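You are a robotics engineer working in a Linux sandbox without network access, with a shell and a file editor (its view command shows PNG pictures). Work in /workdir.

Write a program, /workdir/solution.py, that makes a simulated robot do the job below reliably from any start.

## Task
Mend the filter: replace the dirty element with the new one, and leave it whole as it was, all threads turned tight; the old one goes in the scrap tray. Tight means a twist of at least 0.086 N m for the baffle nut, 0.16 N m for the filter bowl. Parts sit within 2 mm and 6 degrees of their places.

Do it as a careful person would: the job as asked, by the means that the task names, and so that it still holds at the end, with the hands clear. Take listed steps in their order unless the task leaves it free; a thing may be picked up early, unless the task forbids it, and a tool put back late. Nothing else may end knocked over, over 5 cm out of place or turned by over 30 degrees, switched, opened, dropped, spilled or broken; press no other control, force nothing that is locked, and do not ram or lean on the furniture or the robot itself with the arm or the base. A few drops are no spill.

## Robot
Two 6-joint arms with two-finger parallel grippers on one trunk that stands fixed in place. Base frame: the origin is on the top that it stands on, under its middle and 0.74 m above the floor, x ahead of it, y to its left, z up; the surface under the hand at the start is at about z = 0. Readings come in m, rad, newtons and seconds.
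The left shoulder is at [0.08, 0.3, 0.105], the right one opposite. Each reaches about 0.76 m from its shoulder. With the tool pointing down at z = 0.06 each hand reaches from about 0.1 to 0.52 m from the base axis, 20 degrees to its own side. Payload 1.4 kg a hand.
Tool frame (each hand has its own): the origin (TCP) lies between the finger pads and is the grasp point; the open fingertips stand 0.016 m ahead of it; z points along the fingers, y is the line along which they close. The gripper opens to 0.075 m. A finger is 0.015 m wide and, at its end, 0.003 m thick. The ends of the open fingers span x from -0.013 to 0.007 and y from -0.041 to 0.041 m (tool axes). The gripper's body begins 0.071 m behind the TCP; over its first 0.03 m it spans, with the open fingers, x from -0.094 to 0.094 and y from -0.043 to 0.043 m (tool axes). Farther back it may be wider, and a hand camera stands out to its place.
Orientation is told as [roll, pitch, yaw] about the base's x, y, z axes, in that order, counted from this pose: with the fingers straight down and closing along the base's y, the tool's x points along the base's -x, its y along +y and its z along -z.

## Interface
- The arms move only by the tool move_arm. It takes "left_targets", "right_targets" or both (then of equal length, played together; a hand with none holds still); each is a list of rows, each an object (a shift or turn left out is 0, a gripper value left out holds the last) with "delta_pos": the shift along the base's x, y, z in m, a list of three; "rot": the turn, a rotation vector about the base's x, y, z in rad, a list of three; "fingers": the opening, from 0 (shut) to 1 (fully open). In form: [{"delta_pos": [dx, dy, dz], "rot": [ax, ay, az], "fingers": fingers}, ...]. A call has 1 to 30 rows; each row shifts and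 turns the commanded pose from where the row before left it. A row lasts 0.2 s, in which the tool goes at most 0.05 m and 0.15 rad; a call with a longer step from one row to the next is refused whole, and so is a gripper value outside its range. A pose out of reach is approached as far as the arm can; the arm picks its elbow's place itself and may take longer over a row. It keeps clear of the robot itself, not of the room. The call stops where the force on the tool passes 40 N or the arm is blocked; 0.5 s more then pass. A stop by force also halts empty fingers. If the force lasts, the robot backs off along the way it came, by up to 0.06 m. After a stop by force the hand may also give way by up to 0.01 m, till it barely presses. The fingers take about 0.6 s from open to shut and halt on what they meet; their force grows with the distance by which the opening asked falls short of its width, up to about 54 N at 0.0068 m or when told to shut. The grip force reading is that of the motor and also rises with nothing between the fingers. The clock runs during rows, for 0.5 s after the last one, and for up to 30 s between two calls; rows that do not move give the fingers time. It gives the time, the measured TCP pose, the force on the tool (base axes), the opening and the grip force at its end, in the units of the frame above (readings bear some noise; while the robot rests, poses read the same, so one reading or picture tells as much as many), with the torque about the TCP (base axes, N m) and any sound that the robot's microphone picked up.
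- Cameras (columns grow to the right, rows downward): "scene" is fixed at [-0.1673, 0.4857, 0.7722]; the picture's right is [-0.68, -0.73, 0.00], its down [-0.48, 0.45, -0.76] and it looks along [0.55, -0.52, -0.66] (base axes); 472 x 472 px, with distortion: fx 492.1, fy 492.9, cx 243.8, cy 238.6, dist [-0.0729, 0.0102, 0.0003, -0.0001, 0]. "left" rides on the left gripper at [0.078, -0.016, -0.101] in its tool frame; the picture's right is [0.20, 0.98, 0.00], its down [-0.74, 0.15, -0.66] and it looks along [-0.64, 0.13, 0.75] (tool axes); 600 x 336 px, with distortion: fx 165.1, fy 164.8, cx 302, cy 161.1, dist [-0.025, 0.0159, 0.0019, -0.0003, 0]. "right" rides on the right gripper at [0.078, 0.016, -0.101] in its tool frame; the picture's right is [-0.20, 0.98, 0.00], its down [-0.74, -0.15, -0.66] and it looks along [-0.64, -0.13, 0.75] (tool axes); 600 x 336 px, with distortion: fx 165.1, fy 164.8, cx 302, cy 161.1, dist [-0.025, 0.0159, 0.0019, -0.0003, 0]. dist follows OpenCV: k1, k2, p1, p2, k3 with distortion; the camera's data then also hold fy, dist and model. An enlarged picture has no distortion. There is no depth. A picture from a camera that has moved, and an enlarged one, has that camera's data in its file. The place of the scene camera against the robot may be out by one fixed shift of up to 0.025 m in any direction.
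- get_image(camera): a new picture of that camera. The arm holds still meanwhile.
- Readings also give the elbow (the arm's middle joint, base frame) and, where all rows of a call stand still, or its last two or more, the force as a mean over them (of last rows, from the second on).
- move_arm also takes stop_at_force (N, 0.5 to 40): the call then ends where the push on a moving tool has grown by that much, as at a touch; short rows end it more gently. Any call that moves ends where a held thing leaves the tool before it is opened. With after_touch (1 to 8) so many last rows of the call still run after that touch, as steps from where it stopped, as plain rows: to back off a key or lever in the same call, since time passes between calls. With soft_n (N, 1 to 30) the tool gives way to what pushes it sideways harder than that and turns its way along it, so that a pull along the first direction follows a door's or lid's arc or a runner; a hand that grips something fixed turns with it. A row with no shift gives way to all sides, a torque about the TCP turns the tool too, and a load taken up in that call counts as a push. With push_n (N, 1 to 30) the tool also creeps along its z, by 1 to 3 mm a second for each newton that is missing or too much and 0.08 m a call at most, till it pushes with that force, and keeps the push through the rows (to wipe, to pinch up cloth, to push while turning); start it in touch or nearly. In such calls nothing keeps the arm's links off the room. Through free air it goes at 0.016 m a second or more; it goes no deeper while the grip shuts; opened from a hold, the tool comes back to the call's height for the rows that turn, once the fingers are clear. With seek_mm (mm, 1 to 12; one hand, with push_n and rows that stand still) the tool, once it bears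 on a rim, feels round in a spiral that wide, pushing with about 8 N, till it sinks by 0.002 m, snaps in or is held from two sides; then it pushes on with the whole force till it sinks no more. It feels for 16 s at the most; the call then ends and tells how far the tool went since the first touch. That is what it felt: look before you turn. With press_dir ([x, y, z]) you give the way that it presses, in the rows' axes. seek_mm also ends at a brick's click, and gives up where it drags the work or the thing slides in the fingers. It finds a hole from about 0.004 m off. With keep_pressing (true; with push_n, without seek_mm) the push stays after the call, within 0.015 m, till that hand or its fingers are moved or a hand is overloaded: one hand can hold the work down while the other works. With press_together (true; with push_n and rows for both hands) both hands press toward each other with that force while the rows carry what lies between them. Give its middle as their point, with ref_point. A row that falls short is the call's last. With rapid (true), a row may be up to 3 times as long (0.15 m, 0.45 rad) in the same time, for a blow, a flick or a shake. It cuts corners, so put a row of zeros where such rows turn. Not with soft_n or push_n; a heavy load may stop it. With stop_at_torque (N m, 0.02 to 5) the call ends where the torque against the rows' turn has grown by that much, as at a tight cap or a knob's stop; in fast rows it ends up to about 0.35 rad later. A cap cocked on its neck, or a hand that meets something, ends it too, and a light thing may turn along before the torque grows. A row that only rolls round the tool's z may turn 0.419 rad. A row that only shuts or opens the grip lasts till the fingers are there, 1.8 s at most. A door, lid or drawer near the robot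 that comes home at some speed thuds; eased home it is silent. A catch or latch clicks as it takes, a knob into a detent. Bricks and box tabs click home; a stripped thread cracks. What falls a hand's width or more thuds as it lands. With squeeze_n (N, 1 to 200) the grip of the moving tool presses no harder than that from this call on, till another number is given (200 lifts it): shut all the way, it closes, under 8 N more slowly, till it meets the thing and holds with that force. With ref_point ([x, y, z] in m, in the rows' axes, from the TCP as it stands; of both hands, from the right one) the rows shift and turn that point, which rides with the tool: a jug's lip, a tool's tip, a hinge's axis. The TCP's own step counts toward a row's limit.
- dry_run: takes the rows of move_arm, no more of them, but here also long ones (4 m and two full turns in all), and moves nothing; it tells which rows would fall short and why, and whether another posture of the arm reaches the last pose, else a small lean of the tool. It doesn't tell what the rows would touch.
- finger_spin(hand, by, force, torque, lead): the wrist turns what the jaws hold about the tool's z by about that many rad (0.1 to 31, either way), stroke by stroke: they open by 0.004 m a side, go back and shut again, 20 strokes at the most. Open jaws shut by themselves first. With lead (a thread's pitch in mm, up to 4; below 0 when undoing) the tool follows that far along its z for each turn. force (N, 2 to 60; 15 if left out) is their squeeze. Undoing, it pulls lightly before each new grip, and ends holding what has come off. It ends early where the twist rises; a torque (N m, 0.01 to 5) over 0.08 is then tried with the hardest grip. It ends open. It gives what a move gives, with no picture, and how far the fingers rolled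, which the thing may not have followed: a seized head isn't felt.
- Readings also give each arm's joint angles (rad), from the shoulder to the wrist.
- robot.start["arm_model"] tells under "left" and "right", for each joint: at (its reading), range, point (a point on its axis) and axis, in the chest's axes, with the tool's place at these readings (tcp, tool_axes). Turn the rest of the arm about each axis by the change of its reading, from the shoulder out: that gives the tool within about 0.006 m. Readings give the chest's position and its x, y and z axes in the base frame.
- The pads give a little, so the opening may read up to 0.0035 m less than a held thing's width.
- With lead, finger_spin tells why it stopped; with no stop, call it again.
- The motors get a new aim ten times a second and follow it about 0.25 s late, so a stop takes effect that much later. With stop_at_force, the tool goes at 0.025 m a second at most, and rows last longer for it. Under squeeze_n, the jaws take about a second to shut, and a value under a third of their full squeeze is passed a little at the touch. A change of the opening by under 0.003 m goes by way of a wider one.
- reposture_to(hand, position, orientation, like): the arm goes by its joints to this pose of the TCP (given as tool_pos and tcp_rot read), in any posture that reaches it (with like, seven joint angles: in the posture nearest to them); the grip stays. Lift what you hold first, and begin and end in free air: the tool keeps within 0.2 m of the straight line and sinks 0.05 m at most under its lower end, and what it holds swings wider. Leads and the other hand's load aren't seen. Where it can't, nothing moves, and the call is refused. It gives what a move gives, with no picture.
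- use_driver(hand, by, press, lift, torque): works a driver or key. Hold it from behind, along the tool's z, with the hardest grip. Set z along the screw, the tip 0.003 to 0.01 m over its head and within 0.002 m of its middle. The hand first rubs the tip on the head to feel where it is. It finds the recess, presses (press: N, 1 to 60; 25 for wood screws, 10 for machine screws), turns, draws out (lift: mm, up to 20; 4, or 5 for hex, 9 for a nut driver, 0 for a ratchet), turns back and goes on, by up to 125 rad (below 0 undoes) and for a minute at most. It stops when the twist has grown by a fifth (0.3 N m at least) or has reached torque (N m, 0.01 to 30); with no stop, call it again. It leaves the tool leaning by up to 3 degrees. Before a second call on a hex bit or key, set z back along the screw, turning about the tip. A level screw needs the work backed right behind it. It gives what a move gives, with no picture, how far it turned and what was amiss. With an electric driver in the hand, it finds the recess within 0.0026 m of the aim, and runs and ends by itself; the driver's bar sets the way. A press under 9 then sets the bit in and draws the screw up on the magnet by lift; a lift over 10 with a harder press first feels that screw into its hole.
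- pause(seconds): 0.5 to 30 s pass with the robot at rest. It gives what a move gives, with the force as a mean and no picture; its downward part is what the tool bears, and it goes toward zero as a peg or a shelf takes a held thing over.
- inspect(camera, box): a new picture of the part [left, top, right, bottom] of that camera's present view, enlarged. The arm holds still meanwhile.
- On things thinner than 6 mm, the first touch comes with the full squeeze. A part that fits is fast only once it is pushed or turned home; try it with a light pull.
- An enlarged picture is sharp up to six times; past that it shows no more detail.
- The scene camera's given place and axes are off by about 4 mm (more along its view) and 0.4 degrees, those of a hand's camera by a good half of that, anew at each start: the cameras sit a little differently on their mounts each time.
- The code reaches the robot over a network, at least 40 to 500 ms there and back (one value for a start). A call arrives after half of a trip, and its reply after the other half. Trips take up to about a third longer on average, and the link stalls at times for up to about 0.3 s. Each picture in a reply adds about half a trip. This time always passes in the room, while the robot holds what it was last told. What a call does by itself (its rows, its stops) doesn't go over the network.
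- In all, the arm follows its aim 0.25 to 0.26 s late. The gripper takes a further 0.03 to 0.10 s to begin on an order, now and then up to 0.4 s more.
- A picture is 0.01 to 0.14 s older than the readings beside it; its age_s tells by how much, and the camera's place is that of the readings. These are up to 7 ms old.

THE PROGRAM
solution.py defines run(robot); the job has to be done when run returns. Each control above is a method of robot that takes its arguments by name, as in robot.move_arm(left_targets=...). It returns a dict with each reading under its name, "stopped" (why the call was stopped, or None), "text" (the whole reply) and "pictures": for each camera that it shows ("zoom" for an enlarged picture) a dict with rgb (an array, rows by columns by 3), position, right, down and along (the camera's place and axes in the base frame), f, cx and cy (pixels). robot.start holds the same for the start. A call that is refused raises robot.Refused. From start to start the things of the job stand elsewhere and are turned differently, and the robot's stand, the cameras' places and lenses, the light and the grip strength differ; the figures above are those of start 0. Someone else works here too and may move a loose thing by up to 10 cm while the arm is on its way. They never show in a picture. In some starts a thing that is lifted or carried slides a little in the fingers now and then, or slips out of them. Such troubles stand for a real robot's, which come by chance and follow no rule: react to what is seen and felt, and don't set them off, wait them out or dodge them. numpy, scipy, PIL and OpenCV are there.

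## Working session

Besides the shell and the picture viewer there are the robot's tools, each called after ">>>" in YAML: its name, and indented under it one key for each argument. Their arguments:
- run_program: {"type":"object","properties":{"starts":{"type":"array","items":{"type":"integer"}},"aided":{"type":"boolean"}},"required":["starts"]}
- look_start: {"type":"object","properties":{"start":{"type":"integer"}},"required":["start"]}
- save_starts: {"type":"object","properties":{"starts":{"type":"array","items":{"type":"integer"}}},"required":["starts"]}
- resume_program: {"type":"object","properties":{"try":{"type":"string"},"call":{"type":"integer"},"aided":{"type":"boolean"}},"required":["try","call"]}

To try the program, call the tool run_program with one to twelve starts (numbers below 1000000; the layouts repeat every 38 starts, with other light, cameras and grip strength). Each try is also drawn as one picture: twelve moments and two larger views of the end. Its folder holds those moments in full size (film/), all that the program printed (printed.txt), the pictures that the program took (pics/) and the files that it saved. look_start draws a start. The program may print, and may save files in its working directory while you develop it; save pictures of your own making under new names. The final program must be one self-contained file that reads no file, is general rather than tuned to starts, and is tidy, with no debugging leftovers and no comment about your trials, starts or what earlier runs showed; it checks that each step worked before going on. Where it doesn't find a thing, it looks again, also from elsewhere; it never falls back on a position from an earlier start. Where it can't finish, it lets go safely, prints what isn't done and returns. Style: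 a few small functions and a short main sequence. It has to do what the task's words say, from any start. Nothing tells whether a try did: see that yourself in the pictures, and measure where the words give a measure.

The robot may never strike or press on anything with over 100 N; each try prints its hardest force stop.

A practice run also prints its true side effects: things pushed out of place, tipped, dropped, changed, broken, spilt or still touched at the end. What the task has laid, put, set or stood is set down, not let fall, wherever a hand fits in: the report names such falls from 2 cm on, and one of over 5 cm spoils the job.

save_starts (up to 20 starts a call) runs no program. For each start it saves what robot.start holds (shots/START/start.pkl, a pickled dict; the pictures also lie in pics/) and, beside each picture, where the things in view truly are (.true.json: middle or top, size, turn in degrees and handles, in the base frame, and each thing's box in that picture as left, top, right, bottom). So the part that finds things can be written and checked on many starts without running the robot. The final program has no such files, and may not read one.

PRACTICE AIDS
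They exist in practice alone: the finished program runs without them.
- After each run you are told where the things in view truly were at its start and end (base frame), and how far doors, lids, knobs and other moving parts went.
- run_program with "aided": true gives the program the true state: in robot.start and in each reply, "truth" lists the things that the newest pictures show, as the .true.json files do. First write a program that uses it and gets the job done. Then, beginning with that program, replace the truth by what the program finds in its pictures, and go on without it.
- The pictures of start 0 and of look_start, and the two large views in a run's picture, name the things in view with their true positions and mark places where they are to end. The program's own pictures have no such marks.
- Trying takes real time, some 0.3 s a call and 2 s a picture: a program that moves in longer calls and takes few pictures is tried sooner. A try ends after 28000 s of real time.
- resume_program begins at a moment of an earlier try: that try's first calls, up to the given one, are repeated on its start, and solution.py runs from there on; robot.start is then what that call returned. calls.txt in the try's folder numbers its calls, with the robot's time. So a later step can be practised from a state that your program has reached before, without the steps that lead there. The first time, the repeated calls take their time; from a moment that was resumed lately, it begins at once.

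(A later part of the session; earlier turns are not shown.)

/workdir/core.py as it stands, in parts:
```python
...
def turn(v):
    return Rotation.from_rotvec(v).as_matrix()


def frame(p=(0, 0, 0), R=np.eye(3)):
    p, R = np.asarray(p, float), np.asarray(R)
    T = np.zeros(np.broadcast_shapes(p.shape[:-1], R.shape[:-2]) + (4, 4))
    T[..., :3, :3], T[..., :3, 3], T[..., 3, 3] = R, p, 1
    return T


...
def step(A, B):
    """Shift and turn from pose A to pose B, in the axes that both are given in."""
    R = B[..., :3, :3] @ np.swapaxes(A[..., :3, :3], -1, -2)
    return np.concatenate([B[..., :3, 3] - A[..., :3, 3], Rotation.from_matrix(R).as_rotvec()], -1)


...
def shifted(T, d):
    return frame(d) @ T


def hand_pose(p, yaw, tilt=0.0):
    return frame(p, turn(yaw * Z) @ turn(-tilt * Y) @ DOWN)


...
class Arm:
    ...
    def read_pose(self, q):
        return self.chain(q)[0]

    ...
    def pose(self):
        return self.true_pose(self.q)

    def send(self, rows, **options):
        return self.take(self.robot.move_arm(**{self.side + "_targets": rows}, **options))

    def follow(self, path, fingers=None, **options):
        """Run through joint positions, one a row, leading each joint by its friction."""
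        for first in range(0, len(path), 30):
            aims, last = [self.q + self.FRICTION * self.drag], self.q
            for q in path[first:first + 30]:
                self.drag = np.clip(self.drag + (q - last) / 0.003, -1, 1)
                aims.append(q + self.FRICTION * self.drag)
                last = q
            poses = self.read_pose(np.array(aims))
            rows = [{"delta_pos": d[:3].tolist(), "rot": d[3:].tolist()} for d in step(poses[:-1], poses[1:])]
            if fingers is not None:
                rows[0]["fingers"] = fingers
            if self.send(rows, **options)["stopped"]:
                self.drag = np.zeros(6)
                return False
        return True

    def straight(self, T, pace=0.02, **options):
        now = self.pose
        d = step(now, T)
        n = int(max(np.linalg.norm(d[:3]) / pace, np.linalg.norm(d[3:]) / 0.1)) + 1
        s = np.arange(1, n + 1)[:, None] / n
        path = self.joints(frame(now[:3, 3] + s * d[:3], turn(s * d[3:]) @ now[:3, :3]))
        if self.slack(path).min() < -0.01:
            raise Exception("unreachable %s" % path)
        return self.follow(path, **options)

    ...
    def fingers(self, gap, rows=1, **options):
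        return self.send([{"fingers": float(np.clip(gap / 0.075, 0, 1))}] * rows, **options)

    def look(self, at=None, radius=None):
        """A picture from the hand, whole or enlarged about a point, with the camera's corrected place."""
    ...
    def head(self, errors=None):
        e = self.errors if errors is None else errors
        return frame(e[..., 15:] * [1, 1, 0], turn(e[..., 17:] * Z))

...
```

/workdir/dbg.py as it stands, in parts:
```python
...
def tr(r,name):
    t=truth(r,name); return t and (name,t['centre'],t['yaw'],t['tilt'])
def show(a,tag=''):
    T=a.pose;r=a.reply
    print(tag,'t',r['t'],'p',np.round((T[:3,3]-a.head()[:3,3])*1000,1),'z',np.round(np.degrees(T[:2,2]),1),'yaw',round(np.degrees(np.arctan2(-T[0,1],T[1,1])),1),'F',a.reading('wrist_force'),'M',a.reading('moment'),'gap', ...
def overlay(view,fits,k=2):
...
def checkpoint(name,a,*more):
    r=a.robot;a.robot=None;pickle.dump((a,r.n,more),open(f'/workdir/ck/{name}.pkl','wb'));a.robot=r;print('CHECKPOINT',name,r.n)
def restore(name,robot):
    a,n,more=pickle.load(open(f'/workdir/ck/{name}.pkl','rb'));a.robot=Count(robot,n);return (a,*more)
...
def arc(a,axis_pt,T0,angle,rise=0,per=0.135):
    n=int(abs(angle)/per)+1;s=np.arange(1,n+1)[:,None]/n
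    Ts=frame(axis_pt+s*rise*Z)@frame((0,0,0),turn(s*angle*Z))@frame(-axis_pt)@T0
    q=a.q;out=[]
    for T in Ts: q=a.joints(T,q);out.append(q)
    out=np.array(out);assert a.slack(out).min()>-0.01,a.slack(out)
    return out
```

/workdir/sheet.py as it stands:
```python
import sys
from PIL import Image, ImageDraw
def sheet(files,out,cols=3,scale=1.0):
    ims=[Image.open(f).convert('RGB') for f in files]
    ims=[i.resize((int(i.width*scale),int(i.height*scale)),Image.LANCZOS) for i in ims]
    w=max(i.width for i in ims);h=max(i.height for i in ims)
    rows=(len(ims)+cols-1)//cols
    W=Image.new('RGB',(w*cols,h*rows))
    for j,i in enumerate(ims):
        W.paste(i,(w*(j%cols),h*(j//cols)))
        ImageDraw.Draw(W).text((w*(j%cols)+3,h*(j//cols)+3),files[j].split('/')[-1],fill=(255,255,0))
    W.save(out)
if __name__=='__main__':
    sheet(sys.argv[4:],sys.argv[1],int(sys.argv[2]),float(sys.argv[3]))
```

>>> resume_program:
  try: "runs/009_start31"
  call: 33
  aided: true

```text
start 31: the program crashed; ended at 77 s after 12 calls; force stops 0; side effects: wj bowl is still touched; picture: runs/010_start31/film.png
truly, at the start (base frame, m): new element middle [0.244, -0.233, 0.014], turned -7.0 degrees; baffle nut middle [0.318, -0.275, 0.091], turned -90.0 degrees; filter bowl middle [0.318, -0.275, 0.086], turned -90.0 degrees; bowl guard middle [0.318, -0.275, 0.074], turned -90.0 degrees; dirty element middle [0.318, -0.275, 0.068], turned -90.0 degrees; scrap tray top [0.282, -0.392, 0.004], turned 56.0 degrees; air filter leaflet middle [0.502, -0.246, 0.133], turned -78.0 degrees; buzzer middle [0.368, 0.16, 0.014], turned 90.0 degrees; signal tower leaflet middle [0.587, 0.285, 0.133], turned -90.0 degrees; red lens middle [0.248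, 0.18, 0.029], turned 90.0 degrees; scrap tray middle [0.282, -0.392, 0.015], turned -124.0 degrees; green lens middle [0.278, 0.095, 0.029], turned 90.0 degrees
truly, at the end (base frame, m): new element middle [0.244, -0.233, 0.014], turned -7.0 degrees; baffle nut middle [0.318, -0.275, 0.091], turned -90.0 degrees; filter bowl middle [0.318, -0.275, 0.087], turned 96.0 degrees; bowl guard middle [0.349, -0.144, 0.03], turned -90.0 degrees; dirty element middle [0.318, -0.275, 0.068], turned -90.0 degrees; scrap tray top [0.282, -0.392, 0.004], turned 56.0 degrees; scrap tray middle [0.282, -0.392, 0.015], turned -124.0 degrees; buzzer middle [0.368, 0.16, 0.014], turned 90.0 degrees; air filter leaflet middle [0.502, -0.246, 0.133], turned -78.0 degrees; signal tower leaflet middle [0.587, 0.285, 0.133], turned -90.0 degrees; red lens middle [0.248, 0.18, 0.029], turned 90.0 degrees; green lens middle [0.278, 0.095, 0.029], turned 90.0 degrees
1 
grip t 56.2 p [ 1.3  3.1 85.3] z [ 0.2 -0.7] yaw -86.4 F [1.6, 0.7, 0.4] M [0.0, 0.01, 0.08] gap 0.0432 24.9 
 t t 57.4 p [ 1.   3.1 85.4] z [0.1 0.1] yaw -84.7 F [-6.0, 2.1, 0.6] M [-0.14, -0.28, -0.35] gap 0.0432 24.8 
('filter bowl', [0.318, -0.275, 0.086], -89.0, 0)
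 t t 58.5 p [ 0.2  3.9 85.3] z [0.  0.3] yaw -80.7 F [-7.0, 1.0, -2.6] M [-0.09, -0.21, -0.4] gap 0.0432 25.0 
('filter bowl', [0.318, -0.275, 0.086], -85.0, 0)
 t t 59.6 p [-0.1  3.4 85.2] z [0.1 0.2] yaw -77.6 F [-3.6, 1.2, 0.0] M [-0.2, 0.02, -0.31] gap 0.0432 25.2 
('filter bowl', [0.318, -0.275, 0.086], -82.0, 0)
turned t 65.2 p [-0.2 -2.6 86. ] z [0.3 1.1] yaw 99.2 F [6.9, 0.0, 1.1] M [-0.06, 0.34, -0.15] gap 0.0432 25.4 
('filter bowl', [0.318, -0.275, 0.087], 95.0, 0)
pull t 67.4 p [ 0.6 -2.4 86. ] z [0.5 1.1] yaw 99.3 F [3.1, 0.1, 1.0] M [0.18, 0.27, -0.03] gap 0.0432 25.1 stopped in row 3 (right hand): the force on the tool changed by as much as was asked; the commanded pose now lies on the row's line, as far along as the tool got
('filter bowl', [0.318, -0.275, 0.087], 95.0, 0)
back t 74.5 p [-1.7  1.6 84.6] z [-0.7 -0.1] yaw -85.9 F [0.3, 0.6, -0.8] M [-0.09, 0.0, 0.11] gap 0.0622 0.1 
grip t 76.6 p [ 0.8  1.1 84.5] z [-0.1 -0.2] yaw -86.4 F [4.9, 0.7, 1.3] M [-0.07, 0.27, 0.09] gap 0.0432 22.9 
Traceback (most recent call last):
  File "solution.py", line 15, in run
    a.follow(arc(a,F,at(-1.6+.15*(i==0),a.pose[2,3]),3.2-.15*(i==0),0.0015));show(a,'turned');a.look(F+.06*Z,.06);print(tr(a.reply,'filter bowl'))
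    ~~~~~~~~^^^^^^^^^^^^^^^^^^^^^^^^^^^^^^^^^^^^^^^^^^^^^^^^^^^^^^^^^^^^^^^^
  File "/workdir/core.py", line 359, in follow
    if self.send(rows, **options)["stopped"]:
       ~~~~~~~~~^^^^^^^^^^^^^^^^^
  File "/workdir/core.py", line 345, in send
    return self.take(self.robot.move_arm(**{self.side + "_targets": rows}, **options))
                     ~~~~~~~~~~~~~~~~~~~^^^^^^^^^^^^^^^^^^^^^^^^^^^^^^^^^^^^^^^^^^^^^
  File "/workdir/dbg.py", line 27, in g
    s.n+=1;return f(**kw)
                  ~^^^^^^
Refused: row 1 steps farther than a row can; nothing moved
```

```bash
cd /workdir; d=$(ls -d runs/* | tail -1); cat $d/printed.txt | cut -c1-230 | head -24; python3 sheet.py pics/s.png 3 1 $(ls $d/pics/*zoom.png | tail -3)
```

```text
back t 53.8 p [ 2.2  3.  85.6] z [ 0.5 -0.7] yaw -86.5 F [4.3, 0.7, 1.4] M [-0.03, -0.01, 0.05] gap 0.075 0.1 
grip t 56.2 p [ 1.3  3.1 85.3] z [ 0.2 -0.7] yaw -86.4 F [1.6, 0.7, 0.4] M [0.0, 0.01, 0.08] gap 0.0432 24.9 
 t t 57.4 p [ 1.   3.1 85.4] z [0.1 0.1] yaw -84.7 F [-6.0, 2.1, 0.6] M [-0.14, -0.28, -0.35] gap 0.0432 24.8 
('filter bowl', [0.318, -0.275, 0.086], -89.0, 0)
 t t 58.5 p [ 0.2  3.9 85.3] z [0.  0.3] yaw -80.7 F [-7.0, 1.0, -2.6] M [-0.09, -0.21, -0.4] gap 0.0432 25.0 
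('filter bowl', [0.318, -0.275, 0.086], -85.0, 0)
 t t 59.6 p [-0.1  3.4 85.2] z [0.1 0.2] yaw -77.6 F [-3.6, 1.2, 0.0] M [-0.2, 0.02, -0.31] gap 0.0432 25.2 
('filter bowl', [0.318, -0.275, 0.086], -82.0, 0)
turned t 65.2 p [-0.2 -2.6 86. ] z [0.3 1.1] yaw 99.2 F [6.9, 0.0, 1.1] M [-0.06, 0.34, -0.15] gap 0.0432 25.4 
('filter bowl', [0.318, -0.275, 0.087], 95.0, 0)
pull t 67.4 p [ 0.6 -2.4 86. ] z [0.5 1.1] yaw 99.3 F [3.1, 0.1, 1.0] M [0.18, 0.27, -0.03] gap 0.0432 25.1 stopped in row 3 (right hand): the force on the tool changed by as much as was asked; the commanded pose now lies on the r
('filter bowl', [0.318, -0.275, 0.087], 95.0, 0)
back t 74.5 p [-1.7  1.6 84.6] z [-0.7 -0.1] yaw -85.9 F [0.3, 0.6, -0.8] M [-0.09, 0.0, 0.11] gap 0.0622 0.1 
grip t 76.6 p [ 0.8  1.1 84.5] z [-0.1 -0.2] yaw -86.4 F [4.9, 0.7, 1.3] M [-0.07, 0.27, 0.09] gap 0.0432 22.9 
Traceback (most recent call last):
  File "solution.py", line 15, in run
    a.follow(arc(a,F,at(-1.6+.15*(i==0),a.pose[2,3]),3.2-.15*(i==0),0.0015));show(a,'turned');a.look(F+.06*Z,.06);print(tr(a.reply,'filter bowl'))
    ~~~~~~~~^^^^^^^^^^^^^^^^^^^^^^^^^^^^^^^^^^^^^^^^^^^^^^^^^^^^^^^^^^^^^^^^
  File "/workdir/core.py", line 359, in follow
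    if self.send(rows, **options)["stopped"]:
```

```bash
cd /workdir; python3 - <<'E'
s=open('core.py').read()
old=s[s.index("    def follow("):s.index("    def straight(")]
new='''    def follow(self, path, fingers=None, **options):
        """Run through joint positions, one a row, leading each joint by its friction."""
        while len(path):
            aims, last = [self.q + self.FRICTION * self.drag], self.q
            while len(path) and len(aims) < 28:
                self.drag = np.clip(self.drag + (path[0] - last) / 0.003, -1, 1)
                aim = path[0] + self.FRICTION * self.drag
                d = step(*self.read_pose(np.array([aims[-1], aim])))
                n = int(max(np.linalg.norm(d[:3]) / 0.048, np.linalg.norm(d[3:]) / 0.147)) + 1
                aims += list(np.linspace(aims[-1], aim, n + 1)[1:])
                last, path = path[0], path[1:]
            poses = self.read_pose(np.array(aims))
            rows = [{"delta_pos": d[:3].tolist(), "rot": d[3:].tolist()} for d in step(poses[:-1], poses[1:])]
            if fingers is not None:
                rows[0]["fingers"] = fingers
            if self.send(rows, **options)["stopped"]:
                self.drag = np.zeros(6)
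                return False
        return True

'''
open('core.py','w').write(s.replace(old,new))
s=open('dbg.py').read()
s=s.replace("r['stopped'] or '',","(r['stopped'] or '')[:70],")
open('dbg.py','w').write(s)
E
cat > solution.py <<'E'
import sys; sys.path.insert(0,'/workdir')
from dbg import *
def run(robot):
    a,az,u=restore('bowl31',robot);t=np.cross(Z,u)
    F=a.head()[:3,3]
    def at(yaw,z): return frame(F,turn((az+yaw)*Z))@hand_pose([-0.003,0,z],0)
    z=0.085
    a.follow(arc(a,F,at(0,z),-1.6));show(a,'back')
    for i in range(8):
        a.fingers(0,squeeze_n=25)
        a.follow(arc(a,F,at(-1.6,a.pose[2,3]),3.2,0.0015));show(a,'turned');a.look(F+.06*Z,.06);print(tr(a.reply,'filter bowl'))
        if a.straight(shifted(a.pose,0.012*Z),pace=0.004,stop_at_force=7): break
        show(a,'pull')
        a.fingers(0.062)
        a.follow(arc(a,F,at(1.6,z),-3.2))
    show(a,'free');a.look(F+.06*Z,.06);print(tr(a.reply,'filter bowl'))
    a.straight(shifted(a.pose,0.06*Z),pace=0.01);a.look(F+.06*Z,.06);show(a,'up');print(tr(a.reply,'filter bowl'))
    a.follow(arc(a,F,a.pose,-1.6));a.look(F+.08*Z,.08);show(a,'up');print(tr(a.reply,'filter bowl'))
    P=np.array([0.25,-0.12,0])
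    a.straight(hand_pose(P+.155*Z,az+.5));a.straight(hand_pose(P+.055*Z,az+.5));show(a,'over')
    a.straight(hand_pose(P+.026*Z,az+.5),pace=0.003,stop_at_force=5);show(a,'down');print(tr(a.reply,'filter bowl'))
    a.fingers(0.075);a.straight(hand_pose(P+.12*Z,az+.5));a.look(P+0.04*Z,.06);print(tr(a.reply,'filter bowl'))
    a.straight(hand_pose(F+.13*Z,az));a.look(F+.055*Z,.055)
    checkpoint('bowloff31',a,az,u)
E
```

```text
(no output)
```

>>> resume_program:
  try: "runs/009_start31"
  call: 33
  aided: true

```text
start 31: the program ran to its end; ended at 138 s after 36 calls; force stops 0; side effects: none; picture: runs/011_start31/film.png
truly, at the start (base frame, m): new element middle [0.244, -0.233, 0.014], turned -7.0 degrees; baffle nut middle [0.318, -0.275, 0.091], turned -90.0 degrees; filter bowl middle [0.318, -0.275, 0.086], turned -90.0 degrees; bowl guard middle [0.318, -0.275, 0.074], turned -90.0 degrees; dirty element middle [0.318, -0.275, 0.068], turned -90.0 degrees; scrap tray top [0.282, -0.392, 0.004], turned 56.0 degrees; air filter leaflet middle [0.502, -0.246, 0.133], turned -78.0 degrees; buzzer middle [0.368, 0.16, 0.014], turned 90.0 degrees; signal tower leaflet middle [0.587, 0.285, 0.133], turned -90.0 degrees; red lens middle [0.248, 0.18, 0.029], turned 90.0 degrees; scrap tray middle [0.282, -0.392, 0.015], turned -124.0 degrees; green lens middle [0.278, 0.095, 0.029], turned 90.0 degrees
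truly, at the end (base frame, m): new element middle [0.244, -0.233, 0.014], turned -7.0 degrees; baffle nut middle [0.318, -0.275, 0.091], turned -90.0 degrees; filter bowl middle [0.25, -0.123, 0.042], turned -139.0 degrees; bowl guard middle [0.349, -0.144, 0.03], turned -90.0 degrees; dirty element middle [0.318, -0.275, 0.068], turned -90.0 degrees; scrap tray top [0.282, -0.392, 0.004], turned 56.0 degrees; buzzer middle [0.368, 0.16, 0.014], turned 90.0 degrees; scrap tray middle [0.282, -0.392, 0.015], turned -124.0 degrees; air filter leaflet middle [0.502, -0.246, 0.133], turned -78.0 degrees; signal tower leaflet middle [0.587, 0.285, 0.133], turned -90.0 degrees; red lens middle [0.248, 0.18, 0.029], turned 90.0 degrees; green lens middle [0.278, 0.095, 0.029], turned 90.0 degrees
back t 53.8 p [ 1.9  3.  85.6] z [ 0.5 -0.7] yaw -86.4 F [4.3, 0.9, 1.3] M [0.02, 0.04, 0.07] gap 0.075 0.1 
turned t 62.2 p [ 0.1 -2.  86.1] z [ 0.  -0.1] yaw 96.7 F [3.9, 0.6, -0.1] M [-0.13, -0.2, -0.08] gap 0.0432 24.8 
('filter bowl', [0.318, -0.275, 0.087], 92.0, 0)
pull t 64.4 p [ 0.5 -2.3 86. ] z [ 0.2 -0.1] yaw 97.1 F [-1.3, -0.7, -0.5] M [0.08, -0.21, 0.0] gap 0.0432 24.7 stopped in row 2 (right hand): the force on the tool changed by as muc
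turned t 79.5 p [-0.6 -1.  84.5] z [0.4 0.3] yaw 97.3 F [0.6, -1.0, 0.1] M [0.03, -0.12, -0.12] gap 0.0432 23.0 
('filter bowl', [0.318, -0.275, 0.088], -83.0, 0)
pull t 81.8 p [ 0.3 -1.  84.3] z [0.6 0.3] yaw 97.4 F [-1.8, -0.1, 0.5] M [0.02, -0.01, -0.07] gap 0.0432 22.4 stopped in row 3 (right hand): the force on the tool changed by as muc
turned t 97.1 p [-0.1 -1.6 85.2] z [ 0.7 -0.2] yaw 97.1 F [4.6, -0.2, 0.2] M [0.09, 0.03, -0.11] gap 0.0432 23.2 
('filter bowl', [0.318, -0.275, 0.089], 100.0, 0)
pull t 99.3 p [ 0.4 -1.9 85. ] z [ 0.6 -0.4] yaw 97.0 F [-0.5, -0.7, -0.6] M [0.12, -0.25, 0.0] gap 0.0432 23.5 stopped in row 3 (right hand): the force on the tool changed by as muc
turned t 114.3 p [-0.3 -2.  86.5] z [ 0.7 -0. ] yaw 97.4 F [4.5, 1.1, 0.0] M [-0.01, -0.02, -0.02] gap 0.0432 22.6 
('filter bowl', [0.318, -0.275, 0.091], -77.0, 0)
free t 116.6 p [-1.7 -2.3 98.6] z [ 0.5 -0.1] yaw 97.9 F [0.4, -0.6, -2.1] M [-0.03, -0.05, -0.01] gap 0.0432 22.5 
('filter bowl', [0.316, -0.275, 0.103], -76.0, 1)
up t 119.5 p [ -2.   -1.9 158.8] z [0.3 0. ] yaw 98.0 F [-3.4, -1.7, -3.6] M [-0.04, -0.05, -0.03] gap 0.0432 22.6 
('filter bowl', [0.315, -0.274, 0.164], -76.0, 0)
up t 123.6 p [ -2.1   2.4 158. ] z [-0.4 -0.7] yaw 6.1 F [-2.7, 0.9, -3.2] M [0.03, -0.05, 0.08] gap 0.0432 22.4 
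('filter bowl', [0.319, -0.272, 0.163], -168.0, 0)
over t 128.8 p [-70.6 154.7  54.7] z [-0.1 -0. ] yaw 34.0 F [-0.5, 0.8, 1.3] M [-0.03, 0.06, -0.04] gap 0.0432 22.4 
down t 131.2 p [-72.2 152.4  39.3] z [-0.8 -0.6] yaw 34.5 F [-0.6, -0.4, 0.8] M [-0.01, 0.04, -0.06] gap 0.0432 22.3 stopped in row 8 (right hand): the force on the tool changed by as muc
('filter bowl', [0.25, -0.122, 0.042], -139.0, 1)
('filter bowl', [0.25, -0.123, 0.042], -139.0, 0)
CHECKPOINT bowloff31 69
```

```bash
cd /workdir; d=$(ls -d runs/* | tail -1); cat $d/printed.txt | cut -c1-230 | head -20; python3 sheet.py pics/s.png 3 1 $(ls $d/pics/*zoom.png | tail -6)
```

```text
back t 53.8 p [ 1.9  3.  85.6] z [ 0.5 -0.7] yaw -86.4 F [4.3, 0.9, 1.3] M [0.02, 0.04, 0.07] gap 0.075 0.1 
turned t 62.2 p [ 0.1 -2.  86.1] z [ 0.  -0.1] yaw 96.7 F [3.9, 0.6, -0.1] M [-0.13, -0.2, -0.08] gap 0.0432 24.8 
('filter bowl', [0.318, -0.275, 0.087], 92.0, 0)
pull t 64.4 p [ 0.5 -2.3 86. ] z [ 0.2 -0.1] yaw 97.1 F [-1.3, -0.7, -0.5] M [0.08, -0.21, 0.0] gap 0.0432 24.7 stopped in row 2 (right hand): the force on the tool changed by as muc
turned t 79.5 p [-0.6 -1.  84.5] z [0.4 0.3] yaw 97.3 F [0.6, -1.0, 0.1] M [0.03, -0.12, -0.12] gap 0.0432 23.0 
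('filter bowl', [0.318, -0.275, 0.088], -83.0, 0)
pull t 81.8 p [ 0.3 -1.  84.3] z [0.6 0.3] yaw 97.4 F [-1.8, -0.1, 0.5] M [0.02, -0.01, -0.07] gap 0.0432 22.4 stopped in row 3 (right hand): the force on the tool changed by as muc
turned t 97.1 p [-0.1 -1.6 85.2] z [ 0.7 -0.2] yaw 97.1 F [4.6, -0.2, 0.2] M [0.09, 0.03, -0.11] gap 0.0432 23.2 
('filter bowl', [0.318, -0.275, 0.089], 100.0, 0)
pull t 99.3 p [ 0.4 -1.9 85. ] z [ 0.6 -0.4] yaw 97.0 F [-0.5, -0.7, -0.6] M [0.12, -0.25, 0.0] gap 0.0432 23.5 stopped in row 3 (right hand): the force on the tool changed by as muc
turned t 114.3 p [-0.3 -2.  86.5] z [ 0.7 -0. ] yaw 97.4 F [4.5, 1.1, 0.0] M [-0.01, -0.02, -0.02] gap 0.0432 22.6 
('filter bowl', [0.318, -0.275, 0.091], -77.0, 0)
free t 116.6 p [-1.7 -2.3 98.6] z [ 0.5 -0.1] yaw 97.9 F [0.4, -0.6, -2.1] M [-0.03, -0.05, -0.01] gap 0.0432 22.5 
('filter bowl', [0.316, -0.275, 0.103], -76.0, 1)
up t 119.5 p [ -2.   -1.9 158.8] z [0.3 0. ] yaw 98.0 F [-3.4, -1.7, -3.6] M [-0.04, -0.05, -0.03] gap 0.0432 22.6 
('filter bowl', [0.315, -0.274, 0.164], -76.0, 0)
up t 123.6 p [ -2.1   2.4 158. ] z [-0.4 -0.7] yaw 6.1 F [-2.7, 0.9, -3.2] M [0.03, -0.05, 0.08] gap 0.0432 22.4 
('filter bowl', [0.319, -0.272, 0.163], -168.0, 0)
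over t 128.8 p [-70.6 154.7  54.7] z [-0.1 -0. ] yaw 34.0 F [-0.5, 0.8, 1.3] M [-0.03, 0.06, -0.04] gap 0.0432 22.4 
down t 131.2 p [-72.2 152.4  39.3] z [-0.8 -0.6] yaw 34.5 F [-0.6, -0.4, 0.8] M [-0.01, 0.04, -0.06] gap 0.0432 22.3 stopped in row 8 (right hand): the force on the tool changed by as muc
```

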